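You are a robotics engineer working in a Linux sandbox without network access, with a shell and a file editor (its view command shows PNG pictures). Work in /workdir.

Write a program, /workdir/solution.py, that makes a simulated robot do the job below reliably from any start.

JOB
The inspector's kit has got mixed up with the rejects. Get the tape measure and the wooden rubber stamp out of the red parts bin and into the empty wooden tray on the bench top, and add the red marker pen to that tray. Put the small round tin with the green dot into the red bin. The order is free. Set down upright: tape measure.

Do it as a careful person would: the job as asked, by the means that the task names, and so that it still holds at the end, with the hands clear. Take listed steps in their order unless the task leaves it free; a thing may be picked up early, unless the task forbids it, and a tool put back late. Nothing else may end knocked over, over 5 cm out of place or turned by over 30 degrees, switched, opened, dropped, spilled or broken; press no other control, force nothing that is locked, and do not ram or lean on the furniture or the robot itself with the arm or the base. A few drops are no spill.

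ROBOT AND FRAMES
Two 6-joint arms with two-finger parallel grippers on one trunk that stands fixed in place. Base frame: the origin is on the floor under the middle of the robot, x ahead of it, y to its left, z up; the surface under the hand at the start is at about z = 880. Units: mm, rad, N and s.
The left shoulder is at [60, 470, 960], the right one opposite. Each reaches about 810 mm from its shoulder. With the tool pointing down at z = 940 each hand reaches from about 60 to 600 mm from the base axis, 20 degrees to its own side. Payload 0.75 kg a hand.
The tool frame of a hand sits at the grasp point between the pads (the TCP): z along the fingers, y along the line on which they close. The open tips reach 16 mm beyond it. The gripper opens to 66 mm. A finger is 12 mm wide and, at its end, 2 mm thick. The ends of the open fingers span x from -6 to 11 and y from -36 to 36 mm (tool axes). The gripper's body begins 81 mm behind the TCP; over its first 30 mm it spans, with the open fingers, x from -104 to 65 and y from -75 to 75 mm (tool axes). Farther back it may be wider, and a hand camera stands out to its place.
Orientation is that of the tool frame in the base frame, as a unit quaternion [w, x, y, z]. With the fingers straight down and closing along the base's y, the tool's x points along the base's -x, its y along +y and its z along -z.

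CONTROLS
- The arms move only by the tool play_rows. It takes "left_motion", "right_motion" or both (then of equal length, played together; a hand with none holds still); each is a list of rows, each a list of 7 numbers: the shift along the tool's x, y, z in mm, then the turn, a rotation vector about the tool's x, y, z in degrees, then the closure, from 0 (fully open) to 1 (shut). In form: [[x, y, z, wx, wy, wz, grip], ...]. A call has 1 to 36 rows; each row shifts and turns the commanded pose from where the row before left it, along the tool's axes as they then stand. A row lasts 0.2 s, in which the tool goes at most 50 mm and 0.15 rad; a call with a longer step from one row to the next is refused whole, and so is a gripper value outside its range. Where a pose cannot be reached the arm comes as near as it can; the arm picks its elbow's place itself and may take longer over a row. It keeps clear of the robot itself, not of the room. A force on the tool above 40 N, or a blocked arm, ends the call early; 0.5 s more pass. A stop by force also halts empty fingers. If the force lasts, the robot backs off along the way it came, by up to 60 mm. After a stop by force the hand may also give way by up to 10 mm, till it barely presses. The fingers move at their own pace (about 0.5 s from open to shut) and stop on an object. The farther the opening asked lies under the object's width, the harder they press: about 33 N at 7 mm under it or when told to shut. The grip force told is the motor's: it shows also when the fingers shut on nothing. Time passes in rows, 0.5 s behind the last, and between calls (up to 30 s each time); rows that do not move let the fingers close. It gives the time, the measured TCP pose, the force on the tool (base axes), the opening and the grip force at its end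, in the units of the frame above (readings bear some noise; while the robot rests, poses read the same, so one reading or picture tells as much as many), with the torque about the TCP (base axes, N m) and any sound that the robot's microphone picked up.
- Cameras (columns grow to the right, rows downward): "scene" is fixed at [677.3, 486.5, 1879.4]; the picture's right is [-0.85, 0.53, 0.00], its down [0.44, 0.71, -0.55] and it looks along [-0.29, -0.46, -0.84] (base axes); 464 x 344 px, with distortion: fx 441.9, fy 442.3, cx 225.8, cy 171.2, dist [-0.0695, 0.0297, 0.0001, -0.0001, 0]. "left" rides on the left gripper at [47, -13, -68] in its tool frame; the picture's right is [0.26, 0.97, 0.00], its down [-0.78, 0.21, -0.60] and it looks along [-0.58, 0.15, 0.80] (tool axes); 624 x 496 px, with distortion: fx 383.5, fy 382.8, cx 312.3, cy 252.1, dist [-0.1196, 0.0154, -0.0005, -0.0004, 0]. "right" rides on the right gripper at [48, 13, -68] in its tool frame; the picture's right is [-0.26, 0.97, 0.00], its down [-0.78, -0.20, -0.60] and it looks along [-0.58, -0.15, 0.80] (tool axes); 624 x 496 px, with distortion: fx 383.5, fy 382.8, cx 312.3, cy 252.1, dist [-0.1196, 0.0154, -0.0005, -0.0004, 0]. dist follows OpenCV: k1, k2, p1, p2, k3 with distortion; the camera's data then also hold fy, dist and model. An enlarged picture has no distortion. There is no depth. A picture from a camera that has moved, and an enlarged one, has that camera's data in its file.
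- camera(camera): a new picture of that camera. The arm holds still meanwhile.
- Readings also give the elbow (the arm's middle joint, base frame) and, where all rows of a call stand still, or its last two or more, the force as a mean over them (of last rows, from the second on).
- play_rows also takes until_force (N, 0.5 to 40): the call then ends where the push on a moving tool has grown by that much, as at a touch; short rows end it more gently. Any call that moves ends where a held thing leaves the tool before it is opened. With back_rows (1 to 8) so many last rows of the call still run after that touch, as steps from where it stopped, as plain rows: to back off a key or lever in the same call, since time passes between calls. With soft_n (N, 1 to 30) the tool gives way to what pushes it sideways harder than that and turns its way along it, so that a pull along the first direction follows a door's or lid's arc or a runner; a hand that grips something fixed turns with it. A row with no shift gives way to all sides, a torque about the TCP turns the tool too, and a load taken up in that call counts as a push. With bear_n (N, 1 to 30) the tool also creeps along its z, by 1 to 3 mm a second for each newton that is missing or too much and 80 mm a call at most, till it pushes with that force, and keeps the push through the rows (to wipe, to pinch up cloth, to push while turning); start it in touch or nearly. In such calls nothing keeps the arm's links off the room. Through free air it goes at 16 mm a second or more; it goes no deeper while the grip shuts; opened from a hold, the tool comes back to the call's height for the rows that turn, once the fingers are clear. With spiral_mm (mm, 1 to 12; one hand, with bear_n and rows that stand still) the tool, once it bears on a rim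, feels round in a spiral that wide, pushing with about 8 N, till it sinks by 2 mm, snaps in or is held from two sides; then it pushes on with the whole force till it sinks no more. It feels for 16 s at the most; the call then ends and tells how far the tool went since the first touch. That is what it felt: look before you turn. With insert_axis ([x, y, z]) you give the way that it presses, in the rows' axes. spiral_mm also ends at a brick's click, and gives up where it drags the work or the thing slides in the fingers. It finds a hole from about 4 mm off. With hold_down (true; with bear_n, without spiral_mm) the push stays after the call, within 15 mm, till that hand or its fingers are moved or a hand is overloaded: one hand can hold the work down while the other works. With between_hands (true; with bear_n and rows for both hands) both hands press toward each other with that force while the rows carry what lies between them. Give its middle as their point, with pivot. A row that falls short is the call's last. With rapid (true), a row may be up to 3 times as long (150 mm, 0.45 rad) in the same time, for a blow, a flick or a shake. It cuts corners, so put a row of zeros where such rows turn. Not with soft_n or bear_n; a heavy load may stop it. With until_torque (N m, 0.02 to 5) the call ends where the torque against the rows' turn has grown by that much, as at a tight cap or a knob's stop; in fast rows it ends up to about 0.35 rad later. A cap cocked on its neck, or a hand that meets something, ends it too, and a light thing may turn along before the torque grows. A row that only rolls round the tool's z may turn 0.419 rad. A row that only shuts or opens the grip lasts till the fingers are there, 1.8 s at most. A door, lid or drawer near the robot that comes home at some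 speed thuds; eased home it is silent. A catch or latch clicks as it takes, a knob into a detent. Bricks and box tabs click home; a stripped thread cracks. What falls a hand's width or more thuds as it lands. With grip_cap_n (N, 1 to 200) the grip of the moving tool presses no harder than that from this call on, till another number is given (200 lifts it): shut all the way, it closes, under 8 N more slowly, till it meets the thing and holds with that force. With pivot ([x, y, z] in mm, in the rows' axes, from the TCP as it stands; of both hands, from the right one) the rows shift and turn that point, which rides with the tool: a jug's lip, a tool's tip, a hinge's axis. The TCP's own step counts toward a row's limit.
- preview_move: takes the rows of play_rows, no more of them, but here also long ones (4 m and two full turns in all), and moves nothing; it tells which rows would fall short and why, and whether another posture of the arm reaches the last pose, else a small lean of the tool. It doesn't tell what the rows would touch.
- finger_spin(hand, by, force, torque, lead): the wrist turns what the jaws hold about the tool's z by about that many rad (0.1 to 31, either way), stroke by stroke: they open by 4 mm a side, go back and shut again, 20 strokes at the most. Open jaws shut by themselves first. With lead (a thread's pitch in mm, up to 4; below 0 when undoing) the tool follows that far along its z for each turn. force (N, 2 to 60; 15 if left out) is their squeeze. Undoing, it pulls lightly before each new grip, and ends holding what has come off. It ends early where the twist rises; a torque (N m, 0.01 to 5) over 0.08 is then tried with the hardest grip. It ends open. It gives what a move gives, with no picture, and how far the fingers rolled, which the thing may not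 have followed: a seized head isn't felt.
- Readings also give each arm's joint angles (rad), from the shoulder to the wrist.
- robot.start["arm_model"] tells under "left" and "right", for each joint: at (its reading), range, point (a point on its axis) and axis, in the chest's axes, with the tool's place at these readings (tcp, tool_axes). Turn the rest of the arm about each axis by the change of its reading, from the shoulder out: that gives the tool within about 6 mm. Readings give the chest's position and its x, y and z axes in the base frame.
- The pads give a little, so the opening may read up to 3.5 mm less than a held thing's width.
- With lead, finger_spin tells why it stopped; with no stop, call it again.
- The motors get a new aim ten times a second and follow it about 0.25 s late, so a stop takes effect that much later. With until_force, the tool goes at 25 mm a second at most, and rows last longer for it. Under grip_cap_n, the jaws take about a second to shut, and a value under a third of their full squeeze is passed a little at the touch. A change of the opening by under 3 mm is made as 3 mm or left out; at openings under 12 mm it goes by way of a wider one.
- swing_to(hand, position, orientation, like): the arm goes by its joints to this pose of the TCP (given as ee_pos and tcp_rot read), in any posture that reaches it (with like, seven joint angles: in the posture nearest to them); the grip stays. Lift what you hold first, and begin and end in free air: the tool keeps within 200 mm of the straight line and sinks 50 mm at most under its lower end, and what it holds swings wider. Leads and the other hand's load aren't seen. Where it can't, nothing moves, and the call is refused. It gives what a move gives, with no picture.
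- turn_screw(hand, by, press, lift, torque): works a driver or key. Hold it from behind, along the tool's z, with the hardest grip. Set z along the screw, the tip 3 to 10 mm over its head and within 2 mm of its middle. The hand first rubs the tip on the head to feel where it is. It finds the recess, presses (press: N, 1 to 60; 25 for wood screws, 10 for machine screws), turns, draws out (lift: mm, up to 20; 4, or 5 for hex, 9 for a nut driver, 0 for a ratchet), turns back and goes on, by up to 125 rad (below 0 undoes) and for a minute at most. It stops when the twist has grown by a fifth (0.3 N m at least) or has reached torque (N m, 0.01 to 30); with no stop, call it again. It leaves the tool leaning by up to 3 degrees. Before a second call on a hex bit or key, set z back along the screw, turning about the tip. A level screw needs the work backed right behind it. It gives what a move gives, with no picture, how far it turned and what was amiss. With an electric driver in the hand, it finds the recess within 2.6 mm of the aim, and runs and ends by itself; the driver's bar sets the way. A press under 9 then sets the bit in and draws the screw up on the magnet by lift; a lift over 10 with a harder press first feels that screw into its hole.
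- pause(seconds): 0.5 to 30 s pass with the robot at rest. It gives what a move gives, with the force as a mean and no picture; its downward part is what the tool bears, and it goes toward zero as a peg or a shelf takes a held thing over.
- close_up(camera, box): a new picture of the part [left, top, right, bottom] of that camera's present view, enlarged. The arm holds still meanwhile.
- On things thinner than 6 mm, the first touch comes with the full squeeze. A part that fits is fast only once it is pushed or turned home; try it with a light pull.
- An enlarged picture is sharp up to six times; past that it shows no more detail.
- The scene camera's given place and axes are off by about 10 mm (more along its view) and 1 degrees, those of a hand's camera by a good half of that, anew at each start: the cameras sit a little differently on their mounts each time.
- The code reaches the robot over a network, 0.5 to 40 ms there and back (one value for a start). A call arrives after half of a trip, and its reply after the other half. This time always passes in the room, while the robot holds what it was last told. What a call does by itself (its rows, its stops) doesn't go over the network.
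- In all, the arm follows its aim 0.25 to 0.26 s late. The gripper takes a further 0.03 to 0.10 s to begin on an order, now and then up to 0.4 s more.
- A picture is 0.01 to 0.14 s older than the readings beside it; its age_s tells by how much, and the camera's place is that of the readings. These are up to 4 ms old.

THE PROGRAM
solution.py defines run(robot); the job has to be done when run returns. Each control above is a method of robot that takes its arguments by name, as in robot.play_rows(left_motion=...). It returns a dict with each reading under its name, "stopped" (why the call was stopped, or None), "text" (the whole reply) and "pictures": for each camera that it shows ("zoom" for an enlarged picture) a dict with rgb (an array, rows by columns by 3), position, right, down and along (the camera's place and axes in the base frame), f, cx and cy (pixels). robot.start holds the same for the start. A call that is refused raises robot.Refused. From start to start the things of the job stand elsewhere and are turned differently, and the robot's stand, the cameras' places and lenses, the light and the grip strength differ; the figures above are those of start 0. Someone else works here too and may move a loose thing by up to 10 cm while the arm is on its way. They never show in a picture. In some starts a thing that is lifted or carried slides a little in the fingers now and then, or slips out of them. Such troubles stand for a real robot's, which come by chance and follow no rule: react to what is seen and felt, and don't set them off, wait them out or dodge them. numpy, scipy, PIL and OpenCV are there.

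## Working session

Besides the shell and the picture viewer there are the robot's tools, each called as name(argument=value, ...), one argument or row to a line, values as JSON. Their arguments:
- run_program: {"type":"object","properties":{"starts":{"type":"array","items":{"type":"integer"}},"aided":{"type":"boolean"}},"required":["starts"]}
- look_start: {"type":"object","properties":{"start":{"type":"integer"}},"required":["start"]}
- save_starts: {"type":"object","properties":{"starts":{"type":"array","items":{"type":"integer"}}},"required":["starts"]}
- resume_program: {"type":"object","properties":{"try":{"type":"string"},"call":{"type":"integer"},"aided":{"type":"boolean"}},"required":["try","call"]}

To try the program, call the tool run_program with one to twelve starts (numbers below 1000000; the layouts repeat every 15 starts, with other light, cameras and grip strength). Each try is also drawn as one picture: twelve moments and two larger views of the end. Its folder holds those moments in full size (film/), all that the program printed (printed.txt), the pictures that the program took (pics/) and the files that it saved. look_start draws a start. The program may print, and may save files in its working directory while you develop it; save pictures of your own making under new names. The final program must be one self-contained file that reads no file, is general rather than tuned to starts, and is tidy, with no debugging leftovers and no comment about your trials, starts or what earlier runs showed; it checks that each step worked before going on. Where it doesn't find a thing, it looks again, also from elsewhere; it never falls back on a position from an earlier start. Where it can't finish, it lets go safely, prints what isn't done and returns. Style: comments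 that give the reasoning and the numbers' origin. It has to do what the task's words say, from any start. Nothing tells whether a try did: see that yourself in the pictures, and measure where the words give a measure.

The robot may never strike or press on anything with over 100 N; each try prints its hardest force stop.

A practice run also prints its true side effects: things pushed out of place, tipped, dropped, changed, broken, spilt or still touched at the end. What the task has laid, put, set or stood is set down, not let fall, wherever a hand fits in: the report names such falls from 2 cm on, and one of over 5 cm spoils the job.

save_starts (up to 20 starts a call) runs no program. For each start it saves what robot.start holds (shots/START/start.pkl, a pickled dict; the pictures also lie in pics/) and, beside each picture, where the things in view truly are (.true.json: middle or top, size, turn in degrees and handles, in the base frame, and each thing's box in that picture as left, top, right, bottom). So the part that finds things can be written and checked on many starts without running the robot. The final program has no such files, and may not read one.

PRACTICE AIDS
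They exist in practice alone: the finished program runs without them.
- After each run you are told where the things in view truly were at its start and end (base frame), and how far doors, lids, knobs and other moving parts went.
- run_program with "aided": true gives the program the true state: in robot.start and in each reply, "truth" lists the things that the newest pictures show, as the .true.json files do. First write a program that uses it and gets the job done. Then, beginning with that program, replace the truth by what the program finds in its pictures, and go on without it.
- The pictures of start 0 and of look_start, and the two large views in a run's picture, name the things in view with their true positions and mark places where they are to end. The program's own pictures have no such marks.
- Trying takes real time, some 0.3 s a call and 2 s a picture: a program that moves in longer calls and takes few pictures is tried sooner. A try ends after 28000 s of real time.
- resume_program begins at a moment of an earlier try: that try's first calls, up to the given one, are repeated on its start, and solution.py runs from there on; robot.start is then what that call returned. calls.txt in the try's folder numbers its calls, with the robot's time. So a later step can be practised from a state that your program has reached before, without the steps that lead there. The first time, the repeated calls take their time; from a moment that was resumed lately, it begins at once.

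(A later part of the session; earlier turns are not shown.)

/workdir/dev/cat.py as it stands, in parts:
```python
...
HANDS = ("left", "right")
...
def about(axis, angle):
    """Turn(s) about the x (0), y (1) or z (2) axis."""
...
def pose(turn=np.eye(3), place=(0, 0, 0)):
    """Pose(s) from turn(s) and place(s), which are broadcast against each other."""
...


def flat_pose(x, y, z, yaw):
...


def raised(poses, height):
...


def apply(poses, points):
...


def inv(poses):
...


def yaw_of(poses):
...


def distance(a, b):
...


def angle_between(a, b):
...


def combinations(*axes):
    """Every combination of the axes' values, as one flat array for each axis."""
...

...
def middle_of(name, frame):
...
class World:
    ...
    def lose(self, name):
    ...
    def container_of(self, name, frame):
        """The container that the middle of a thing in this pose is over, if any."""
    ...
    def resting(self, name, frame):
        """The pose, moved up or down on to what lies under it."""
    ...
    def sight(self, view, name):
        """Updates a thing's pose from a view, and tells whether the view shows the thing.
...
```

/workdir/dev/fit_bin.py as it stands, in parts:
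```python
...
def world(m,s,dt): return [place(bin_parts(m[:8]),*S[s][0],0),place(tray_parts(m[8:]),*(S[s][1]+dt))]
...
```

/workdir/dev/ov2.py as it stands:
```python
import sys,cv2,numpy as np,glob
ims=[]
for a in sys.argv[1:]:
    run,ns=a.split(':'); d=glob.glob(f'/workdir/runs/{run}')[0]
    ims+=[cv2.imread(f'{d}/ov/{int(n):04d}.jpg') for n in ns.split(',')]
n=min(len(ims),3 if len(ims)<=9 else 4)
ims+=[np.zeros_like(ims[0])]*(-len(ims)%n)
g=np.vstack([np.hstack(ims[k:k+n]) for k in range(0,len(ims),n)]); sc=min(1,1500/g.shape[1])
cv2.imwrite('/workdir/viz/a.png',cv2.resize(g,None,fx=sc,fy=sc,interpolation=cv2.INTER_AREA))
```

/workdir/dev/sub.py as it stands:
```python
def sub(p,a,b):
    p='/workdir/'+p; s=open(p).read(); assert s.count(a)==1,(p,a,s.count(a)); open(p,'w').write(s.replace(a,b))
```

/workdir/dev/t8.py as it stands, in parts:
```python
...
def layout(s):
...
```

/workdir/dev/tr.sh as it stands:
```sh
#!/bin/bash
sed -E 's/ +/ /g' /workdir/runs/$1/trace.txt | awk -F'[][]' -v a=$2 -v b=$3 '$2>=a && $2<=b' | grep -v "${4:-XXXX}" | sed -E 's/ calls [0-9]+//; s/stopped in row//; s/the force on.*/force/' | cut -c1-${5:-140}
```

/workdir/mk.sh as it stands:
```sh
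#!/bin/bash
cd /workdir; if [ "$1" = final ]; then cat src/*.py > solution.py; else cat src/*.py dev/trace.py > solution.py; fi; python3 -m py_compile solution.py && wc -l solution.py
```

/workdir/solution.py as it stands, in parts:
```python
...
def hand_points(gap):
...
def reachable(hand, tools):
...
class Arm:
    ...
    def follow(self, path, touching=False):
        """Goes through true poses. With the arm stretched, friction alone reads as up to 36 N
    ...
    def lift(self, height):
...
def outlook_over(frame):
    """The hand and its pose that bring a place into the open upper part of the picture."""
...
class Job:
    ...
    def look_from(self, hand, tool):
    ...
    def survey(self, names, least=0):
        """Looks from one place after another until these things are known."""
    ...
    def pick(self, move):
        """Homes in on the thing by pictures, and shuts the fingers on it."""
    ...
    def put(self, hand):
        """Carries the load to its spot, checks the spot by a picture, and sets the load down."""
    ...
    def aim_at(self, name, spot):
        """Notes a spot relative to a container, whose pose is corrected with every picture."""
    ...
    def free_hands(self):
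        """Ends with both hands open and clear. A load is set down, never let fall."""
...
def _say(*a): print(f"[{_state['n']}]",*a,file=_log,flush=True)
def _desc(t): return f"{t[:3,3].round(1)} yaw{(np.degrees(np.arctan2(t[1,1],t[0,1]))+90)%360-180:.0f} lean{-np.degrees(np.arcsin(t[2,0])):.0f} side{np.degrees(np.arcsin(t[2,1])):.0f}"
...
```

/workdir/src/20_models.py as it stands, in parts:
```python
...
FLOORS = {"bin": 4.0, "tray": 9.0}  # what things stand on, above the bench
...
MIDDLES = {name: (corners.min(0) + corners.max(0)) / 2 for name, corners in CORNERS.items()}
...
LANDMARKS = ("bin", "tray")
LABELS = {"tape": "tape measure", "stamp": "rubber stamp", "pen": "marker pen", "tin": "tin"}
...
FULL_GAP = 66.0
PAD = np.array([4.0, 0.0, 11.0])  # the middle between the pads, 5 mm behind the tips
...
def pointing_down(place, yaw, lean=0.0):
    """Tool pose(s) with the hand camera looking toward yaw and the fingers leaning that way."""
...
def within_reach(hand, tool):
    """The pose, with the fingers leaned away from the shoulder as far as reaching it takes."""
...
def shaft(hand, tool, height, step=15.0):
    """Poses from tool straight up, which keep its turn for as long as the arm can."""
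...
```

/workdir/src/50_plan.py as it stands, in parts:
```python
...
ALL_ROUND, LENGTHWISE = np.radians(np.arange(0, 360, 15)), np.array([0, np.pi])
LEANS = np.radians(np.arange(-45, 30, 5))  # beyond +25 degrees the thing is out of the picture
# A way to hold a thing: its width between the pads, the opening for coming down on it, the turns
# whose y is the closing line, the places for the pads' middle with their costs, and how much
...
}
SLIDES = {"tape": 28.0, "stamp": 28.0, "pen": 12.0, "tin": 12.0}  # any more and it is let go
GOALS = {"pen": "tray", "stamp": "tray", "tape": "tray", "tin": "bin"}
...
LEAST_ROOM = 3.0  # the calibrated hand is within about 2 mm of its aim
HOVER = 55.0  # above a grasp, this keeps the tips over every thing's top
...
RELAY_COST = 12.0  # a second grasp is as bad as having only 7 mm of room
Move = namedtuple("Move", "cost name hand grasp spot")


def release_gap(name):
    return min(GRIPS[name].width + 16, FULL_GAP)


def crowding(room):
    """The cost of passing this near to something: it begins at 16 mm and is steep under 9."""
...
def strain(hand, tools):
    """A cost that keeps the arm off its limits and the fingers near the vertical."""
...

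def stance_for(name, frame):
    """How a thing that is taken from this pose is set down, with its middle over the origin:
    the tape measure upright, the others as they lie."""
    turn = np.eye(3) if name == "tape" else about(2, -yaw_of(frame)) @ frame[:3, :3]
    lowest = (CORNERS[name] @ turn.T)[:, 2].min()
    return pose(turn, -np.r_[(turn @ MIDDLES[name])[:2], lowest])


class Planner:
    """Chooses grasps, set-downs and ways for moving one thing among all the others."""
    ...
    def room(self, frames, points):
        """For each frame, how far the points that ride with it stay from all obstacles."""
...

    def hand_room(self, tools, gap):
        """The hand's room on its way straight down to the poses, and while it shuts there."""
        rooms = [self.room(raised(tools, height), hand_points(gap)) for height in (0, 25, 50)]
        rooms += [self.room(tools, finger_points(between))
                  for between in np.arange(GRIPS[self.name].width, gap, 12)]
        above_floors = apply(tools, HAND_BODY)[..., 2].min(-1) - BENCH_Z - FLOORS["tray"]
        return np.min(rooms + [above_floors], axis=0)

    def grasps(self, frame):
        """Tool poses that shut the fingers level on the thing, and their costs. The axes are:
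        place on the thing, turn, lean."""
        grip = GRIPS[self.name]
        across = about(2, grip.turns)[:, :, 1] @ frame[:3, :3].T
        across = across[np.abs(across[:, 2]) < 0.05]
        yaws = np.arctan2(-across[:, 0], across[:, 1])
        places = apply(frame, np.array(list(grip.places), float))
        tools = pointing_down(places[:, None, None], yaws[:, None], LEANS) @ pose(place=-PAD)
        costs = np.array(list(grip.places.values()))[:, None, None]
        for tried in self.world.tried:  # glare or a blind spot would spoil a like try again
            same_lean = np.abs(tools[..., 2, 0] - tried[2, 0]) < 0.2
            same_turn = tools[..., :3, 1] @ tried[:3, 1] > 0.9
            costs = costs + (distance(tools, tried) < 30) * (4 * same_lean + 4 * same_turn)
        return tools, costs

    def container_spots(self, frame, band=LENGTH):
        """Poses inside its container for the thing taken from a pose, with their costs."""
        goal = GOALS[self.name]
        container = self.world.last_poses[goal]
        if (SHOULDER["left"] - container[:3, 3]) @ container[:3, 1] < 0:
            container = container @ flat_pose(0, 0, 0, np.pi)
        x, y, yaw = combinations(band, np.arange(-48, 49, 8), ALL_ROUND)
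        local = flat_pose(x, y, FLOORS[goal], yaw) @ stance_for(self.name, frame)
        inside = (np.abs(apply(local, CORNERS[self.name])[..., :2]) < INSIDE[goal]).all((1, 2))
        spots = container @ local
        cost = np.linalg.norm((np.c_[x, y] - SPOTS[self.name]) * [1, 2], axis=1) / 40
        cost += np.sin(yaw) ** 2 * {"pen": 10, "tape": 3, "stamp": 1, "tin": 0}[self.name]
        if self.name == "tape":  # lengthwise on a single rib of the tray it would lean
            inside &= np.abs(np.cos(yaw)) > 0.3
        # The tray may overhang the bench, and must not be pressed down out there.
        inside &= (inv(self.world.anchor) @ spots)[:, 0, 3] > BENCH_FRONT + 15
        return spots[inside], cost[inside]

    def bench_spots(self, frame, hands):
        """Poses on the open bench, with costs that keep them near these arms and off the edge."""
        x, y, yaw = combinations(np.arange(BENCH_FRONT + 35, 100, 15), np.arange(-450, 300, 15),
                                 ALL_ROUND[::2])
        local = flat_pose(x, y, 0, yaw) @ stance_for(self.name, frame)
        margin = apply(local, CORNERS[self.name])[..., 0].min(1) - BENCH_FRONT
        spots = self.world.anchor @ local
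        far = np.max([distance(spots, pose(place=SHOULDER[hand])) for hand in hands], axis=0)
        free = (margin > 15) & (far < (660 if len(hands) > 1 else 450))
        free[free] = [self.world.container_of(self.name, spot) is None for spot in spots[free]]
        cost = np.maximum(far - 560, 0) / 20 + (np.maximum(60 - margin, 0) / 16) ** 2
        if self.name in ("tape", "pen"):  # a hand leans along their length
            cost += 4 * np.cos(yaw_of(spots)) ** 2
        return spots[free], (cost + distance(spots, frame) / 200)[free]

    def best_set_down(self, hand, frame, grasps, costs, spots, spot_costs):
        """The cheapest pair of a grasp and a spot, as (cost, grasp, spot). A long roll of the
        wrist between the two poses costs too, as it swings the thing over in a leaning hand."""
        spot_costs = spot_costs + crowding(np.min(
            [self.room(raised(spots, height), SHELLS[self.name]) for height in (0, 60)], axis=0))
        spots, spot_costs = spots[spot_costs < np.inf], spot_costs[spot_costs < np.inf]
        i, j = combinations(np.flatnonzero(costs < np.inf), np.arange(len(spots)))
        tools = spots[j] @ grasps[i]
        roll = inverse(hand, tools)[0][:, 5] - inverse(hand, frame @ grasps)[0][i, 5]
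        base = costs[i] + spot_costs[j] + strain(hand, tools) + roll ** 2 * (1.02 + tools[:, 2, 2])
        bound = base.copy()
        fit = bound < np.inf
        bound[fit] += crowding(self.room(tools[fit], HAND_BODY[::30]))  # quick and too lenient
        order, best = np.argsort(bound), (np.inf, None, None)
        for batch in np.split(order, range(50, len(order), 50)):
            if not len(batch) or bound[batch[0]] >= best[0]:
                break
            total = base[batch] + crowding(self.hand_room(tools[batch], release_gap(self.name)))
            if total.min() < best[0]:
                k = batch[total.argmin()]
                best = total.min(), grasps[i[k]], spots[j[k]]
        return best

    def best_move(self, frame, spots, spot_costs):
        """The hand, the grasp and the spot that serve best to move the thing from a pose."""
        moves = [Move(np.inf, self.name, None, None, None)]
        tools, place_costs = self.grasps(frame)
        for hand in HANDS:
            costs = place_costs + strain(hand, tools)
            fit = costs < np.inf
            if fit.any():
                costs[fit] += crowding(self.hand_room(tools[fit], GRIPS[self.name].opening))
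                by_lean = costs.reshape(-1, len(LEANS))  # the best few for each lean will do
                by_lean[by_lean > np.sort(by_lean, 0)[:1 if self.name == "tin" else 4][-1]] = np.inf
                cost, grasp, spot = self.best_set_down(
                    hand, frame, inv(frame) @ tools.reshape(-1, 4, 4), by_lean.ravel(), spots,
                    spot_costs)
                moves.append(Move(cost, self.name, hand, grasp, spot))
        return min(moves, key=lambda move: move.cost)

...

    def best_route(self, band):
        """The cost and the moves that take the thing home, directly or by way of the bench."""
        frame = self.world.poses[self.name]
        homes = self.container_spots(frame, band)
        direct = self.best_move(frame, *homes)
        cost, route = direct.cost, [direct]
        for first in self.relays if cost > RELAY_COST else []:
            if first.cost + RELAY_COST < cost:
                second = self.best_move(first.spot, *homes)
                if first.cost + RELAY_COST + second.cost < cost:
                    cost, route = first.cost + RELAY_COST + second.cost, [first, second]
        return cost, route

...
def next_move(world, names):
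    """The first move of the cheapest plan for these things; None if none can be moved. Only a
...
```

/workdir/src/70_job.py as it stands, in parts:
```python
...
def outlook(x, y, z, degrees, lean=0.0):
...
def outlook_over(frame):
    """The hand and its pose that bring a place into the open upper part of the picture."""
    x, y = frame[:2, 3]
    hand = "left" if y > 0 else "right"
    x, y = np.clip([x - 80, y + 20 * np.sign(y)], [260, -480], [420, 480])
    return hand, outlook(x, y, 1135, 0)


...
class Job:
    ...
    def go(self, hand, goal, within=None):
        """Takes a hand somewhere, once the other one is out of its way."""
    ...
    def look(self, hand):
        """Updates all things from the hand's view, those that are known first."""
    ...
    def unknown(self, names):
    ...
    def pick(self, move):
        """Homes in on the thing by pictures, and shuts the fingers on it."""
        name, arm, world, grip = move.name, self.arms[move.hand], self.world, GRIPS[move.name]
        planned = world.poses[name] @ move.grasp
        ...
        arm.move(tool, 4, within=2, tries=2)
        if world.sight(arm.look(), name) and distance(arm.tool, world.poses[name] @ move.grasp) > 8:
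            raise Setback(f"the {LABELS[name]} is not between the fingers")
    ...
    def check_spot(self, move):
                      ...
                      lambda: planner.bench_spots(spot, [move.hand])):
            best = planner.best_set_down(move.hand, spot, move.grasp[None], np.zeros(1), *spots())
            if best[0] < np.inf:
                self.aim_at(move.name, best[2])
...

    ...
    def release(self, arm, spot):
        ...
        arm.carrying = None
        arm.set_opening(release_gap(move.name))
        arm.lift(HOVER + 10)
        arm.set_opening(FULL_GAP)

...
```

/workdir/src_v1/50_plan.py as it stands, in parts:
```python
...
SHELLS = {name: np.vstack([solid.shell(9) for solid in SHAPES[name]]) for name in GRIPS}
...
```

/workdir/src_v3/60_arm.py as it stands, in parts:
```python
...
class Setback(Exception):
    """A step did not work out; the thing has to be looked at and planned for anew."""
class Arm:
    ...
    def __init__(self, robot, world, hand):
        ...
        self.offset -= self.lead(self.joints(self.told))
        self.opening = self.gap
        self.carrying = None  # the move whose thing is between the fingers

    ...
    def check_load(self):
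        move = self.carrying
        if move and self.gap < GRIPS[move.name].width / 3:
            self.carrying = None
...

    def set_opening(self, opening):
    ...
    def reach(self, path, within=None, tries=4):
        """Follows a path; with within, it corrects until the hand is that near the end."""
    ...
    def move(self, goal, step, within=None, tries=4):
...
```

```bash
cd /workdir && PYTHONPATH=dev python3 - <<'E'
from sub import sub
P='src/50_plan.py'
s=open(P).read()
a=s.index("# A way to hold a thing: its width"); b=s.index("SLIDES = ")
s=s[:a]+'''# A thing's width between the pads, and the opening for coming down on it. The holds are poses on
# it, at the pads' middle and with y along the closing line; each has a cost. With a run-up, the
# fingers come down farther from the thing's middle by that share, and then move in.
Grip = namedtuple("Grip", "width opening holds costs run_up")


def plain_grip(width, opening, turns, costs_by_place):
    holds = [flat_pose(*place, turns) for place in costs_by_place]
    costs = np.repeat(list(costs_by_place.values()), len(turns))
    return Grip(width, opening, np.concatenate(holds), costs, 0.0)


# Tall things are held above their middle, so that they hang upright, but deep enough to stay in
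# the fingers if they slide. On flat ones the tips stay some 3 mm off the ground.
GRIPS = {
    "tape": plain_grip(32.0, 58.0, LENGTHWISE, {(0, 0, 35): 0, (0, 0, 39): 4, (0, 0, 49): 60}),
    "stamp": plain_grip(25.5, 50.0, ALL_ROUND, {(0, 0, 46): 0, (0, 0, 52): 10, (0, 0, 58): 14}),
    "pen": plain_grip(16.0, 44.0, LENGTHWISE, {(3, 0, 8): 0, (-25, 0, 8): 4, (35, 0, 8): 4}),
    "tin": plain_grip(52.0, FULL_GAP, ALL_ROUND, {(0, 0, 7.5): 0}),
}
# On its side the tape measure is wider than the hand opens. It is taken across a chord 17 mm
# from its middle, at the top or at either end, where the rim slants by 21 degrees at the most.
CHORD_GRIP = Grip(62.5, FULL_GAP, np.concatenate([
    pose(about(1, angle), MIDDLES["tape"]) @ flat_pose(0, 0, 17, LENGTHWISE + np.pi / 2)
    for angle in np.radians([0, 107, -107])]), np.zeros(6), 0.6)
'''+s[b:]
open(P,'w').write(s)
sub(P,'Move = namedtuple("Move", "cost name hand grasp spot")','Move = namedtuple("Move", "cost name hand grip grasp spot")')
sub(P,'''def release_gap(name):
    return min(GRIPS[name].width + 16, FULL_GAP)
''','''def grip_for(name, frame):
    return CHORD_GRIP if name == "tape" and abs(frame[2, 1]) > 0.9 else GRIPS[name]


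def release_gap(grip):
    return min(grip.width + 16, FULL_GAP)


def run_up(name, grip, grasps):
    """Where the hand comes down for these grasps, in the thing's frame as they are."""
    outward = apply(grasps, PAD[None])[..., 0, :] - MIDDLES[name]
    return pose(place=grip.run_up * outward) @ grasps
''')
sub(P,'''def stance_for(name, frame):
    """How a thing that is taken from this pose is set down, with its middle over the origin:
    the tape measure upright, the others as they lie."""
    turn = np.eye(3) if name == "tape" else about(2, -yaw_of(frame)) @ frame[:3, :3]
''','''def stance_for(name, frame):
    """A thing as it stands or lies in this pose, but along x and with its middle over the origin."""
    turn = about(2, -yaw_of(frame)) @ frame[:3, :3]
''')
sub(P,'''def stance_for(name, frame):''','''def upright(frame):
    return pose(place=frame[:3, 3])


def stance_for(name, frame):''')
sub(P,'''    def hand_room(self, tools, gap):''','''    def hand_room(self, tools, grip, gap):''')
sub(P,"np.arange(GRIPS[self.name].width, gap, 12)","np.arange(grip.width, gap, 12)")
s=open(P).read()
a=s.index("    def grasps(self, frame):"); b=s.index("        for tried in self.world.tried")
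s=s[:a]+'''    def grasp_room(self, frame, grip, grasps):
        """The hand's room for taking the thing from a pose by these grasps."""
        stations = [grasps, run_up(self.name, grip, grasps)][:2 if grip.run_up else 1]
        return np.min([self.hand_room(frame @ at, grip, grip.opening) for at in stations], axis=0)

    def grasps(self, frame, grip):
        """Tool poses that shut the fingers level on the thing, and their costs, by hold and lean."""
        holds = (frame @ grip.holds)[:, None]
        yaws = np.arctan2(-holds[..., 0, 1], holds[..., 1, 1])
        tools = pointing_down(holds[..., :3, 3], yaws, LEANS) @ pose(place=-PAD)
        costs = np.where(np.abs(holds[..., 2, 1]) < 0.05, grip.costs[:, None], np.inf)
'''+s[b:]
open(P,'w').write(s)
sub(P,'''        x, y, yaw = combinations(band, np.arange(-48, 49, 8), ALL_ROUND)
        local = flat_pose(x, y, FLOORS[goal], yaw) @ stance_for(self.name, frame)
''','''        x, y, yaw = combinations(band, np.arange(-48, 49, 8), ALL_ROUND)
        stance = stance_for(self.name, upright(frame) if self.name == "tape" else frame)
        local = flat_pose(x, y, FLOORS[goal], yaw) @ stance
''')
sub(P,'''        if self.name in ("tape", "pen"):  # a hand leans along their length
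            cost += 4 * np.cos(yaw_of(spots)) ** 2
''','''        if grip_for(self.name, frame) is CHORD_GRIP:  # the hand will lean in from its top
            cost += 10 * (1 + spots[:, 0, 2])
        elif self.name in ("tape", "pen"):  # a hand leans along their length
            cost += 4 * np.cos(yaw_of(spots)) ** 2
''')
sub(P,"    def best_set_down(self, hand, frame, grasps, costs, spots, spot_costs):","    def best_set_down(self, hand, frame, grip, grasps, costs, spots, spot_costs):")
sub(P,"crowding(self.hand_room(tools[batch], release_gap(self.name)))","crowding(self.hand_room(tools[batch], grip, release_gap(grip)))")
s=open(P).read()
a=s.index("        moves = [Move(np.inf, self.name, None, None, None)]"); b=s.index("    def best_route(self, band):")
s=s[:a]+'''        grip = grip_for(self.name, frame)
        moves = [Move(np.inf, self.name, None, grip, None, None)]
        tools, hold_costs = self.grasps(frame, grip)
        grasps = inv(frame) @ tools
        for hand in HANDS:
            costs = hold_costs + strain(hand, tools)
            fit = costs < np.inf
            if fit.any():
                costs[fit] += crowding(self.grasp_room(frame, grip, grasps[fit]))
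                enough = {"tin": 1, "stamp": 4}.get(self.name)  # of the holds on a round thing
                costs[costs > np.sort(costs, axis=0)[:enough][-1]] = np.inf
                cost, grasp, spot = self.best_set_down(
                    hand, frame, grip, grasps.reshape(-1, 4, 4), costs.ravel(), spots, spot_costs)
                moves.append(Move(cost, self.name, hand, grip, grasp, spot))
        return min(moves, key=lambda move: move.cost)

    @cached_property
    def relays(self):
        """The best moves to the open bench: to where the other hand can take the thing over, and
        to where the same hand can grip it anew at another lean."""
        frame = self.world.poses[self.name]
        return [self.best_move(frame, *self.bench_spots(frame, hands))
                for hands in (HANDS, [nearer_hand(frame)])]

    @cached_property
    def righting(self):
        """The move that stands a fallen tape measure up on the bench. The hand leans by 45 degrees
        for that and rolls half round; where it has no room to, it first takes the tape out."""
        frame = self.world.poses[self.name]
        direct = self.best_move(frame, *self.bench_spots(upright(frame), [nearer_hand(frame)]))
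        return direct if direct.cost < 3 * RELAY_COST + self.relays[1].cost else self.relays[1]

'''+s[b:]
open(P,'w').write(s)
sub(P,'''        homes = self.container_spots(frame, band)
''','''        if grip_for(self.name, frame) is CHORD_GRIP:
            return self.righting.cost, [self.righting]
        homes = self.container_spots(frame, band)
''')
sub(P,'''def upright(frame):''','''def nearer_hand(frame):
    return "left" if frame[1, 3] > 0 else "right"


def upright(frame):''')
sub('src/60_arm.py',"GRIPS[move.name].width / 3","move.grip.width / 3")
J='src/70_job.py'
sub(J,'''    hand = "left" if y > 0 else "right"
''','')
sub(J,"    return hand, outlook(x, y, 1135, 0)","    return nearer_hand(frame), outlook(x, y, 1135, 0)")
s=open(J).read()
a=s.index("        name, arm, world, grip = move.name"); b=s.index("        if world.sight(arm.look(), name) and distance")
s=s[:a]+'''        name, arm, world, grip = move.name, self.arms[move.hand], self.world, move.grip
        planned, entry = world.poses[name], run_up(name, grip, move.grasp)
        world.tried.append(planned @ move.grasp)
        self.go(move.hand, raised(planned @ entry, HOVER), within=3)
        for _ in range(3):
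            if not world.sight(arm.look(), name) or self.unknown(LANDMARKS):
                world.lose(name)
                raise Setback(f"the {LABELS[name]} is not where it was")
            frame = world.poses[name]
            if (distance(frame @ entry, planned @ entry) > 20 or angle_between(frame, planned) > 0.35
                    or Planner(world, name).grasp_room(frame, grip, move.grasp[None]) < LEAST_ROOM):
                raise Setback(f"the {LABELS[name]} lies otherwise than planned for")
            hover = within_reach(move.hand, raised(frame @ entry, HOVER))
            if distance(arm.tool, hover) < 5 and angle_between(arm.tool, hover) < 0.08:
                break
            arm.move(hover, 10, within=3)
        arm.set_opening(grip.opening)
        arm.reach(shaft(move.hand, raised(frame @ entry, 14), HOVER - 14, 8)[::-1], 2, tries=3)
        for grasp in [entry, move.grasp][0 if grip.run_up else 1:]:
            arm.move(frame @ grasp, 4, within=2, tries=2)
'''+s[b:]
open(J,'w').write(s)
sub(J,'''            best = planner.best_set_down(move.hand, spot, move.grasp[None], np.zeros(1), *spots())
''','''            best = planner.best_set_down(move.hand, spot, move.grip, move.grasp[None], np.zeros(1),
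                                         *spots())
''')
sub(J,'''        arm.set_opening(release_gap(move.name))
''','''        arm.set_opening(release_gap(move.grip))
        if move.grip.run_up:
            arm.move(arm.tool @ inv(move.grasp) @ run_up(move.name, move.grip, move.grasp), 4)
''')
E
./mk.sh; awk 'length>100{print FILENAME": "FNR": "length}' src/*.py; cat dev/t8.py
```

```text
1767 solution.py
src/50_plan.py: 83: 101
src/50_plan.py: 137: 101
src/70_job.py: 91: 101
from common import *
import json, cat
from multiprocessing import Pool
np.set_printoptions(suppress=True,linewidth=200,precision=1)
TN={'tape':'tape','stamp':'stamp','pen':'marker','tin':'desiccant','bin':'reject bin','tray':'empty wooden'}
def layout(s):
    T={}
    for f in glob.glob(f'/workdir/shots/{s}/pics/*.true.json'):
        j=json.load(open(f)); j=j if isinstance(j,list) else j.get('things',j)
        for n,k in TN.items():
            t=tr({'truth':j},k)
            if t: T[n]=(*t['centre'][:2],t['yaw'])
    T['bin']=(T['tape'][0]+40,T['tape'][1],-90); T['stamp']=(T['tape'][0]+85,T['tape'][1],-90)
    T.setdefault('tray',(420,-130,-90))
    w=World()
    for n in ('bin','tray'): w.poses[n]=flat_pose(*T[n][:2],880,np.radians(T[n][2]+90))
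    for n in LABELS: w.poses[n]=w.resting(n,flat_pose(*T[n][:2],880,np.radians(T[n][2])))
    return w
def plan(s):
    w=layout(s); t0=time.time(); out=[]
    for stage in STAGES:
        for k in range(5):
            todo=[n for n in stage if w.container_of(n,w.poses[n])!=GOALS[n]]
            if not todo: break
            m=next_move(w,todo)
            if m is None: out.append(f'NO PLAN {todo}'); break
            n,h=m.name,m.hand; p=Planner(w,n); a,b=w.poses[n]@m.grasp,m.spot@m.grasp
            via='' if w.container_of(n,m.spot) else f' BENCH{m.spot[:2,3].round()}{np.degrees(yaw_of(m.spot)):.0f}'
            out.append(f"{n} {h[0]}{via} c{m.cost:.0f} z{apply(m.grasp,PAD[None])[0,2]:.0f} l{-np.degrees(np.arcsin(a[2,0])):.0f} rm{p.hand_room(a[None],GRIPS[n].opening)[0]:.0f}/{p.hand_room(b[None],release_gap(n))[0]:.0f}/{p.room(m.spot[None],SHELLS[n])[0]:.0f} r{inverse(h,a)[1]:.0f}/{inverse(h,b)[1]:.0f} p{inverse(h,a)[0][4]:.1f}/{inverse(h,b)[0][4]:.1f}")
            w.poses[n]=m.spot
    return f"{s} "+' | '.join(o for o in out if not (o.startswith('pen') and int(o.split()[2][1:])<4))+f' {time.time()-t0:.0f}s'
if __name__=='__main__':
    for a in sys.argv[2:]: exec(a)
    with Pool(2) as P:
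        for l in P.imap(plan,eval(sys.argv[1])): print(l,flush=True)
```

```bash
cd /workdir && PYTHONPATH=dev python3 - <<'E'
from sub import sub
P='src/50_plan.py'
sub(P,'"""A thing as it stands or lies in this pose, but along x and with its middle over the origin."""','"""A thing as it rests in this pose, but along x and with its middle over the origin."""')
sub(P,'"""Tool poses that shut the fingers level on the thing, and their costs, by hold and lean."""','"""Tool poses that shut the fingers level on the thing, by hold and lean, and costs."""')
sub('src/70_job.py','''            if (distance(frame @ entry, planned @ entry) > 20 or angle_between(frame, planned) > 0.35
''','''            if (distance(frame, planned) > 20 or angle_between(frame, planned) > 0.35
''')
sub('dev/t8.py',"p.hand_room(a[None],GRIPS[n].opening)[0]","p.hand_room(a[None],m.grip,m.grip.opening)[0]")
sub('dev/t8.py',"p.hand_room(b[None],release_gap(n))[0]","p.hand_room(b[None],m.grip,release_gap(m.grip))[0]")
E
cat > dev/t41.py <<'E'
from t8 import *
def lying(seed):
    rng=np.random.default_rng(seed); w=layout(seed%15); t0=time.time()
    m=next_move(w,['pen']); w.poses['pen']=m.spot
    if rng.random()<0.4:
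        for k in range(2):
            if w.container_of('stamp',w.poses['stamp'])!='tray': w.poses['stamp']=next_move(w,['stamp']).spot
    p=Planner(w,'tape'); b=w.poses['bin'][:3,3]
    for _ in range(999):
        s=rng.choice([-1,1]); yaw=np.radians(-90+rng.normal(0,25))
        if WHERE=='bin':
            f=pose(about(2,yaw)@about(0,s*np.pi/2)); c=b+[-40,0,0]+f[:3,2]*rng.uniform(15,45)+[0,rng.normal(0,10),0]
        elif WHERE=='bench': f=pose(about(2,rng.uniform(0,7))@about(0,s*np.pi/2)); c=np.r_[b[0]+rng.uniform(-140,20),rng.uniform(-250,350),0]
        else: f=pose(about(2,rng.uniform(0,7))@about(0,s*np.pi/2)); c=w.poses['tray'][:3,3]+[*rng.uniform(-100,100,2),0]
        f[:3,3]=c-f[:3,:3]@MIDDLES['tape']; f=w.resting('tape',f)
        if p.room(f[None],SHELLS['tape'])[0]>0.5 and (w.container_of('tape',f) or 'bench')==WHERE: break
    w.poses['tape']=f; out=[f"{seed} rel{(middle_of('tape',f)-b)[:2].round()} top{np.degrees(np.arctan2(f[1,2],f[0,2])):.0f}"]
    for k in range(8):
        todo=[n for n in ('tape','stamp') if w.container_of(n,w.poses[n])!='tray' or w.poses[n][2,2]<0.9]
        if not todo: break
        m=next_move(w,todo)
        if m is None: out.append(f'NO PLAN {todo}'); break
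        n,h=m.name,m.hand; a,b2=w.poses[n]@m.grasp,m.spot@m.grasp
        out.append(f"{n[0]}{h[0]} {'up' if m.spot[2,2]>.9 else 'ly'}>{(w.container_of(n,m.spot) or 'b')[0]} c{m.cost:.0f}"+(f" {apply(m.grasp,PAD[None])[0,[0,2]].round()} l{-np.degrees(np.arcsin(a[2,0])):.0f}/{-np.degrees(np.arcsin(b2[2,0])):.0f}" if m.grip is CHORD_GRIP else ''))
        w.poses[n]=m.spot
    return ' | '.join(out)+f' {time.time()-t0:.0f}s'
WHERE=sys.argv[1]
if __name__=='__main__':
    with Pool(2) as P:
        for l in P.imap(lying,eval(sys.argv[2])): print(l,flush=True)
E
cd dev; export OMP_NUM_THREADS=1; timeout 550 python3 t41.py bin 'range(24)'
```

```text
0 rel[-55. -10.] top-164 | sl up>t c24 | NO PLAN ['tape'] 7s
1 rel[-13.  -7.] top1 | sl up>t c5 | tl ly>b c11 [-16.  29.] l5/5 | tl up>b c10 [-0. 50.] l-20/70 | tl up>t c7 7s
2 rel[-23.  15.] top-10 | tl ly>b c5 [-16.  29.] l15/15 | tl up>b c10 [-0. 51.] l-35/55 | tl up>t c19 3s
3 rel[-8.  1.] top10 | tl ly>b c11 [16. 29.] l10/10 | tl up>b c8 [-0. 50.] l-30/60 | NO PLAN ['tape'] 4s
4 rel[-53. -28.] top-138 | sl up>t c15 | NO PLAN ['tape'] 6s
5 rel[-17.   9.] top-6 | sl up>t c5 | tl ly>b c5 [-16.  29.] l15/15 | tl up>b c8 [-0. 51.] l-35/55 | tl up>b c1 | tl up>t c13 6s
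6 rel[-52.  11.] top116 | sl up>t c7 | NO PLAN ['tape'] 5s
7 rel[-62.  -2.] top173 | sl up>t c2 | NO PLAN ['tape'] 6s
8 rel[-68.  11.] top175 | NO PLAN ['tape'] 1s
9 rel[-13.   3.] top-22 | sl up>t c6 | tl ly>b c4 [-16.  29.] l10/10 | tl ly>b c0 [16. 29.] l0/0 | tl ly>b c0 [16. 29.] l0/0 | tl ly>b c0 [16. 29.] l0/0 | tl ly>b c0 [16. 29.] l0/0 | tl ly>b c0 [16. 29.] l0/0 | tl ly>b c0 [16. 29.] l0/0 26s
10 rel[-22.  -9.] top-20 | sl up>t c21 | tl ly>b c8 [-16.  29.] l5/5 | tl up>b c8 [-0. 51.] l-25/65 | NO PLAN ['tape'] 8s
11 rel[-54. -11.] top-149 | NO PLAN ['tape'] 3s
12 rel[-59.  10.] top-161 | NO PLAN ['tape'] 1s
13 rel[-61.   4.] top-156 | sl up>t c4 | NO PLAN ['tape'] 5s
14 rel[-72.  22.] top141 | sl up>b c2 | sl up>t c8 | NO PLAN ['tape'] 13s
15 rel[-53.  13.] top144 | sl up>t c24 | NO PLAN ['tape'] 7s
16 rel[-63.   7.] top-154 | sl up>t c5 | NO PLAN ['tape'] 5s
17 rel[-15. -25.] top-13 | sl up>t c4 | tl ly>b c25 [-16.  29.] l0/0 | tl up>b c11 [ 0. 51.] l-25/65 | tl up>t c17 8s
18 rel[-23.  25.] top17 | tl ly>b c25 [16. 29.] l0/0 | tl up>b c6 [-0. 51.] l-25/65 | NO PLAN ['tape'] 4s
19 rel[-23.  10.] top10 | sl up>t c15 | tl ly>b c10 [16. 29.] l5/5 | tl up>b c7 [-0. 50.] l-45/45 | NO PLAN ['tape'] 7s
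20 rel[-15.  22.] top35 | NO PLAN ['tape'] 1s
21 rel[-27. -13.] top-45 | sl up>t c7 | tl ly>b c30 [-16.  29.] l0/0 | tl up>b c27 [-0. 50.] l-20/70 | tl up>t c22 9s
22 rel[-69.  33.] top147 | NO PLAN ['tape'] 1s
23 rel[-22.   4.] top-1 | sl up>t c6 | tl ly>b c13 [-16.  29.] l10/10 | tl up>b c10 [-0. 51.] l-35/55 | tl up>t c18 11s
```

```bash
cd /workdir && PYTHONPATH=dev python3 - <<'E'
from sub import sub
P='src/50_plan.py'
s=open(P).read()
a=s.index("    @cached_property\n    def righting"); b=s.index("        direct = self.best_move(frame, *homes)")
s=s[:a]+'''    def best_route(self, band):
        """The cost and the moves that take the thing home, directly or by way of the bench. A
        fallen tape measure has to be stood up on the bench first: the hand takes it with a lean
        of some 45 degrees and rolls half round."""
        frame = self.world.poses[self.name]
        if grip_for(self.name, frame) is CHORD_GRIP:
            homes = self.bench_spots(upright(frame), [nearer_hand(frame)])
        else:
            homes = self.container_spots(frame, band)
'''+s[b:]
open(P,'w').write(s)
sub('dev/t41.py',"c{m.cost:.0f}\"+","c{m.cost:.0f}\"+(f' {m.spot[:2,3].round()}{np.degrees(yaw_of(m.spot)):.0f}' if VERB else '')+")
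sub('dev/t41.py',"WHERE=sys.argv[1]","WHERE=sys.argv[1]; VERB=len(sys.argv)>3")
E
cd dev; export OMP_NUM_THREADS=1; timeout 550 python3 t41.py bin '(3,9,10,18,19,1)' v
```

```text
3 rel[-8.  1.] top10 | tl ly>b c11 [394. 235.]90 [16. 29.] l10/10 | tl up>b c8 [360. 235.]150 [-0. 50.] l-30/60 | NO PLAN ['tape'] 4s
9 rel[-13.   3.] top-22 | sl up>t c6 [354. -40.]180 | NO PLAN ['tape'] 22s
10 rel[-22.  -9.] top-20 | sl up>t c21 [354. -90.]180 | tl ly>b c8 [378. 280.]90 [-16.  29.] l5/5 | tl up>b c8 [360. 280.]150 [-0. 51.] l-25/65 | NO PLAN ['tape'] 12s
18 rel[-23.  25.] top17 | tl ly>b c25 [424. 265.]90 [16. 29.] l0/0 | tl up>b c6 [360. 235.]150 [-0. 51.] l-25/65 | NO PLAN ['tape'] 4s
19 rel[-23.  10.] top10 | sl up>t c15 [338. -82.]-171 | tl ly>b c10 [394. 220.]90 [16. 29.] l5/5 | tl up>b c7 [315. 235.]90 [-0. 50.] l-45/45 | NO PLAN ['tape'] 11s
1 rel[-13.  -7.] top1 | sl up>t c5 [334. -57.]-166 | tl ly>b c11 [428. 390.]90 [-16.  29.] l5/5 | tl up>b c10 [410. 390.]150 [-0. 50.] l-20/70 | tl up>t c7 [417. -66.]-16 19s
```

```bash
cd /workdir && cat > dev/exp1.py <<'E'

def _exp(robot):
    job=Job(robot); w=job.world
    w.lost['tape']=flat_pose(430,110,884,0)
    job.arms['left'].follow([raised(job.arms['left'].tool,k*15) for k in range(1,10)])
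    job.survey([*LANDMARKS,'tape','stamp','tin'],least=4)
    job.look_from(*outlook_over(w.poses['tape']))
    arm=job.arms['left']
    move=Planner(w,'tape').relays[1]; _say('PLAN',move.cost)
    job.aim_at('tape',move.spot); job.pick(move); job.put('left')
    _say('LYING ON BENCH')
    for _ in range(2):
        f=w.poses['tape']; c=apply(f,np.array([[0,0,33.5+17]]))[0]; o=f[:3,2]
        yaw=np.arctan2(o[1],o[0])+np.pi
        tool=pointing_down(c+[0,0,1],yaw,np.radians(0))@pose(place=-PAD); entry=pose(place=10*o)@tool
        room=Planner(w,'tape').room(np.array([tool,entry]),hand_points(66))
        _say('room',room,reachable('left',tool),_desc(tool)); assert room.min()>5
        job.go('left',raised(entry,55),within=3); job.look('left')
    arm.reach(shaft('left',entry,55,8)[::-1],within=2)
    arm.move(tool,4,within=2,tries=2); job.look('left')
    arm.set_opening(0)
    arm.lift(25); arm.lift(25); robot.pause(seconds=2); arm.look()
    for cap in (15,10,7,5,3):
        r=robot.play_rows(left_motion=[[0,0,0,0,0,0,1]]*8,grip_cap_n=cap); _say('cap',cap,r['left_finger_gap'],r['left_finger_force'])
    arm.look()
_run=_exp
E
./mk.sh && cat dev/exp1.py >> solution.py
```

```text
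1762 solution.py
```

resume_program(
  try="020_start16",
  call=112,
  aided=true,
)

```text
start 16: the program ran to its end; ended at 263 s after 22 calls; force stops 0; side effects: tape measure tipped; picture: runs/022_start16/film.png
truly, at the start (base frame, mm): tape measure middle [430.0, 120.0, 917.0], turned -90.0 degrees; wooden tray top [399.0, -90.0, 884.0], turned 89.0 degrees; rubber stamp middle [515.0, 120.0, 923.0], turned -90.0 degrees; marker pen middle [409.0, -300.0, 889.0], turned 69.0 degrees; green-dot desiccant tin middle [434.0, 305.0, 887.0], turned -132.0 degrees; reject bin top [470.0, 120.0, 884.0], turned -90.0 degrees; reject bin middle [470.0, 120.0, 942.0], turned -90.0 degrees; empty wooden tray middle [399.0, -90.0, 893.0], turned 89.0 degrees; brass cartridge middle [642.0, -510.0, 893.0], turned 3.0 degrees; right bench drawer middle [449.0, -400.0, 752.0], slid to 0.0 (shut 0.0, open 360.0); brass cartridge middle [664.0, -510.0, 893.0], turned 3.0 degrees
truly, at the end (base frame, mm): tape measure middle [429.0, 113.0, 900.0], turned -112.0 degrees; wooden tray top [399.0, -90.0, 884.0], turned 89.0 degrees; rubber stamp middle [515.0, 120.0, 923.0], turned -90.0 degrees; marker pen middle [394.0, -111.0, 898.0], turned 179.0 degrees; green-dot desiccant tin middle [434.0, 305.0, 887.0], turned -132.0 degrees; reject bin top [470.0, 120.0, 884.0], turned -90.0 degrees; reject bin middle [470.0, 120.0, 942.0], turned -90.0 degrees; empty wooden tray middle [399.0, -90.0, 893.0], turned 89.0 degrees; lot 2208 steel can middle [746.0, 260.0, 971.0], turned 90.0 degrees; brass cartridge middle [664.0, -250.0, 897.0], turned 3.0 degrees; brass cartridge middle [642.0, -510.0, 893.0], turned 3.0 degrees; right bench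 drawer middle [449.0, -400.0, 752.0], slid to 0.0 (shut 0.0, open 360.0); brass cartridge middle [642.0, -250.0, 897.0], turned 3.0 degrees; brass cartridge middle [664.0, -510.0, 893.0], turned 3.0 degrees; brass cartridge middle [707.0, -250.0, 897.0], turned 3.0 degrees; brass cartridge middle [685.0, -250.0, 897.0], turned 3.0 degrees
truly, parts that move: right bench drawer slides from 0 (shut) to 360 (open) mm: 0 at the start, 0 to 0 on the way, 0 at the end; bench scale tare button slides from 0 (shut) to 2 (open) mm: -0 at the start, -0 to -0 on the way, -0 at the end; left bench drawer slides from 0 (shut) to 360 (open) mm: 0 at the start, 0 to 0 on the way, 0 at the end
Traceback (most recent call last):
  File "solution.py", line 1759, in run
    try: _run(_Robot(robot))
         ~~~~^^^^^^^^^^^^^^^
  File "solution.py", line 1772, in _exp
    job.aim_at('tape',move.spot); job.pick(move); job.put('left')
                                  ~~~~~~~~^^^^^^
  File "solution.py", line 1724, in new
    try: r=old(s,*a,**k)
           ~~~^^^^^^^^^^
  File "solution.py", line 1536, in pick
    raise Setback(f"the {LABELS[name]} lies otherwise than planned for")
<run_path>.Setback: the tape measure lies otherwise than planned for
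```

```bash
cd /workdir && dev/tr.sh 022_start16 15 200 'sight [ps]\|sight tin\|landmarks\|missing' 150 | head -78
```

```text
[15] move left [ 375.7 123.8 1135. ] yaw-0 lean2 side-2 err [ 0.3 0.5 -0.3] 0.3deg gap 66.0 F [ 21. -23. 18.]
[16] look left [ 376.5 124.5 1134.7] yaw0 lean1 side-2 gap 66.0 n=1 med=0.00 bin [468.4 124.2] 1 tray [399.3 -87.5] -1
[16] sight tape [425.3 116.7 901.5] -112 tilt 90 q1.87 s1.00 
[16] PLAN 7.518337823938431
[16] === PICK tape left cost 8 z29 spot [453.6 394. 897.5]
[17] move left [ 422.6 88.6 1134.7] yaw-95 lean19 side5 err [-0.8 0.4 2.1] 0.9deg gap 66.0 F [ 0. -2. 5.]
[18] move left [422.6 88.6 968.2] yaw-95 lean15 side-0 err [-0.2 -0.7 0.5] 0.4deg gap 66.0 F [ 4. -3. 8.]
[19] look left [423.5 88.6 968.1] yaw-95 lean15 side-0 gap 66.0 n=1 med=0.00 bin [468.4 124. ] 1 tray [398.8 -87.3] -1
[19] sight tape [425.4 122. 901.5] -109 tilt 90 q2.26 s0.46 
[21] move left [424.3 93.8 968.2] yaw-92 lean15 side-0 err [-0.5 1. -0.1] 0.5deg gap 66.0 F [-1. 2. -9.]
[22] look left [423.8 94.8 968.1] yaw-92 lean15 side-0 gap 66.0 n=1 med=0.00 bin [468.3 124.1] 1 tray [398.8 -87.3] -1
[22] sight tape [425.3 122.9 901.5] -110 tilt 90 q2.10 s0.59 
[22] SETBACK pick the tape measure lies otherwise than planned for
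[22] Traceback (most recent call last):
[22] end 58 s
```

```bash
cd /workdir && python3 dev/ov2.py 022_start16:16,19,22
```

```text
(no output)
```

View /workdir/viz/a.png

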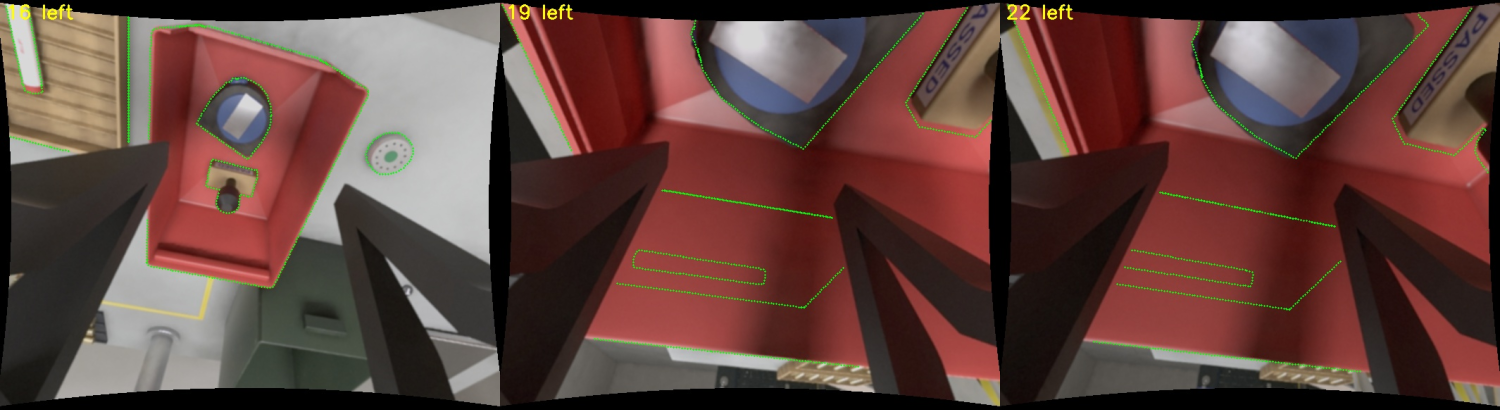

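```bash
cd /workdir && PYTHONPATH=dev python3 - <<'E'
from sub import sub
sub('dev/exp1.py','''    move=Planner(w,'tape').relays[1]; _say('PLAN',move.cost)
    job.aim_at('tape',move.spot); job.pick(move); job.put('left')
''','''    for _ in range(4):
        try:
            move=Planner(w,'tape').relays[1]; _say('PLAN',move.cost)
            job.aim_at('tape',move.spot); job.pick(move); job.put('left'); break
        except Setback: job.free_hands(); job.survey(['tape'])
''')
E
./mk.sh && cat dev/exp1.py >> solution.py
```

```text
1762 solution.py
```

resume_program(
  try="020_start16",
  call=112,
  aided=true,
)

```text
start 16: the program ran to its end; ended at 300 s after 50 calls; force stops 0; side effects: tape measure tipped; tape measure is still touched; picture: runs/023_start16/film.png
truly, at the start (base frame, mm): tape measure middle [430.0, 120.0, 917.0], turned -90.0 degrees; wooden tray top [399.0, -90.0, 884.0], turned 89.0 degrees; rubber stamp middle [515.0, 120.0, 923.0], turned -90.0 degrees; marker pen middle [409.0, -300.0, 889.0], turned 69.0 degrees; green-dot desiccant tin middle [434.0, 305.0, 887.0], turned -132.0 degrees; reject bin top [470.0, 120.0, 884.0], turned -90.0 degrees; reject bin middle [470.0, 120.0, 942.0], turned -90.0 degrees; empty wooden tray middle [399.0, -90.0, 893.0], turned 89.0 degrees; brass cartridge middle [642.0, -510.0, 893.0], turned 3.0 degrees; right bench drawer middle [449.0, -400.0, 752.0], slid to 0.0 (shut 0.0, open 360.0); brass cartridge middle [664.0, -510.0, 893.0], turned 3.0 degrees
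truly, at the end (base frame, mm): tape measure middle [427.0, 388.0, 944.0], turned -88.0 degrees; wooden tray top [399.0, -90.0, 884.0], turned 89.0 degrees; rubber stamp middle [515.0, 120.0, 923.0], turned -90.0 degrees; marker pen middle [394.0, -111.0, 898.0], turned 179.0 degrees; green-dot desiccant tin middle [434.0, 305.0, 887.0], turned -132.0 degrees; reject bin top [470.0, 120.0, 884.0], turned -90.0 degrees; bench scale tare button middle [611.0, 420.0, 944.0], slid to -0.0 (shut 0.0, open 2.0); left bench drawer middle [449.0, 500.0, 752.0], slid to 0.0 (shut 0.0, open 360.0); reject bin middle [470.0, 120.0, 942.0], turned -90.0 degrees; lot 2208 steel can middle [746.0, 260.0, 971.0], turned 90.0 degrees; bench scale middle [785.0, 480.0, 1060.0], turned -90.0 degrees; right bench drawer middle [449.0, -400.0, 752.0], slid to 0.0 (shut 0.0, open 360.0); brass cartridge middle [642.0, -510.0, 893.0], turned 3.0 degrees; brass cartridge middle [664.0, -510.0, 893.0], turned 3.0 degrees
truly, parts that move: right bench drawer slides from 0 (shut) to 360 (open) mm: 0 at the start, 0 to 0 on the way, 0 at the end; bench scale tare button slides from 0 (shut) to 2 (open) mm: -0 at the start, -0 to -0 on the way, -0 at the end; left bench drawer slides from 0 (shut) to 360 (open) mm: 0 at the start, 0 to 0 on the way, 0 at the end
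er: after(s,r,*a,**k)
              ~~~~~^^^^^^^^^^^^
  File "solution.py", line 1740, in _looked
    pk=[(_state['n'],s.hand,s.gap,_pk.dumps({**{k:x for k,x in vars(w).items() if k!='best'},'told':s.told,'carrying':s.carrying and tuple(s.carrying),'truth':dict(_state['truth'])}))]; _calls.append(('world',pk,None))
                                  ~~~~~~~~~^^^^^^^^^^^^^^^^^^^^^^^^^^^^^^^^^^^^^^^^^^^^^^^^^^^^^^^^^^^^^^^^^^^^^^^^^^^^^^^^^^^^^^^^^^^^^^^^^^^^^^^^^^^^^^^^^^^^^^^^^^^^^^^^^^^^^^^^^^^
_pickle.PicklingError: Can't pickle <class '<run_path>.Grip'>: import of module '<run_path>' failed
```

```bash
cd /workdir && dev/tr.sh 023_start16 22 200 'sight [ps]\|sight tin\|landmarks\|missing\|move \|look ' 150 | head -78
```

```text
[22] sight tape [425.6 122.2 901.5] -110 tilt 90 q2.15 s0.57 
[22] SETBACK pick the tape measure lies otherwise than planned for
[23] opening right 66.0 -> 65.7 0.1
[25] opening right 66.0 -> 65.7 0.0
[25] PLAN 13.245224471220167
[25] === PICK tape left cost 13 z29 spot [454. 394. 897.5]
[33] sight tape [425.1 121.6 901.5] -113 tilt 90 q2.08 s0.71 
[34] opening left 66.0 -> 66.0 0.1
[37] TRUTH tape [428.0, 113.0, 900.0] -113.0 90 884.0
[38] TRUTH tape [427.0, 113.0, 900.0] -113.0 90 884.0
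[41] TRUTH tape [427.0, 115.0, 900.0] -112.0 90 884.0
[42] TRUTH tape [426.0, 115.0, 900.0] -112.0 90 884.0
[43] sight tape [425.1 121.7 901.5] -112 tilt 90 q1.65 s0.93 
[44] TRUTH tape [427.0, 115.0, 900.0] -112.0 90 884.0
[44] opening left 0 -> 64.8 26.3
[45] TRUTH tape [426.0, 117.0, 918.0] -112.0 89 902.0 | held-model [ 2. -7. -2.] tilt 89 gap 64.8
[45] === PUT left
[46] TRUTH tape [424.0, 120.0, 1069.0] -112.0 90 1053.0 | held-model [ 1. -5. -2.] tilt 90 gap 64.8
[47] TRUTH tape [428.0, 387.0, 1061.0] -89.0 90 1045.0 | held-model [ 5. -6. -1.] tilt 90 gap 64.8
[48] TRUTH tape [427.0, 385.0, 949.0] -89.0 91 932.0 | held-model [ 6. -6. -1.] tilt 90 gap 64.8
[49] TRUTH tape [427.0, 388.0, 944.0] -88.0 91 928.0 | held-model [ 5. -6. -1.] tilt 90 gap 64.8
[50] Traceback (most recent call last):
[50] end 118 s
```

```bash
cd /workdir && PYTHONPATH=dev python3 - <<'E'
from sub import sub
sub('dev/trace.py',"s.carrying and tuple(s.carrying)","s.carrying and (s.carrying.cost,s.carrying.name,s.carrying.hand,s.carrying.grasp,s.carrying.spot)")
sub('src/60_arm.py',"self.opening = self.gap\n","self.opening = FULL_GAP\n")
E
./mk.sh && cat dev/exp1.py >> solution.py
```

```text
1762 solution.py
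```

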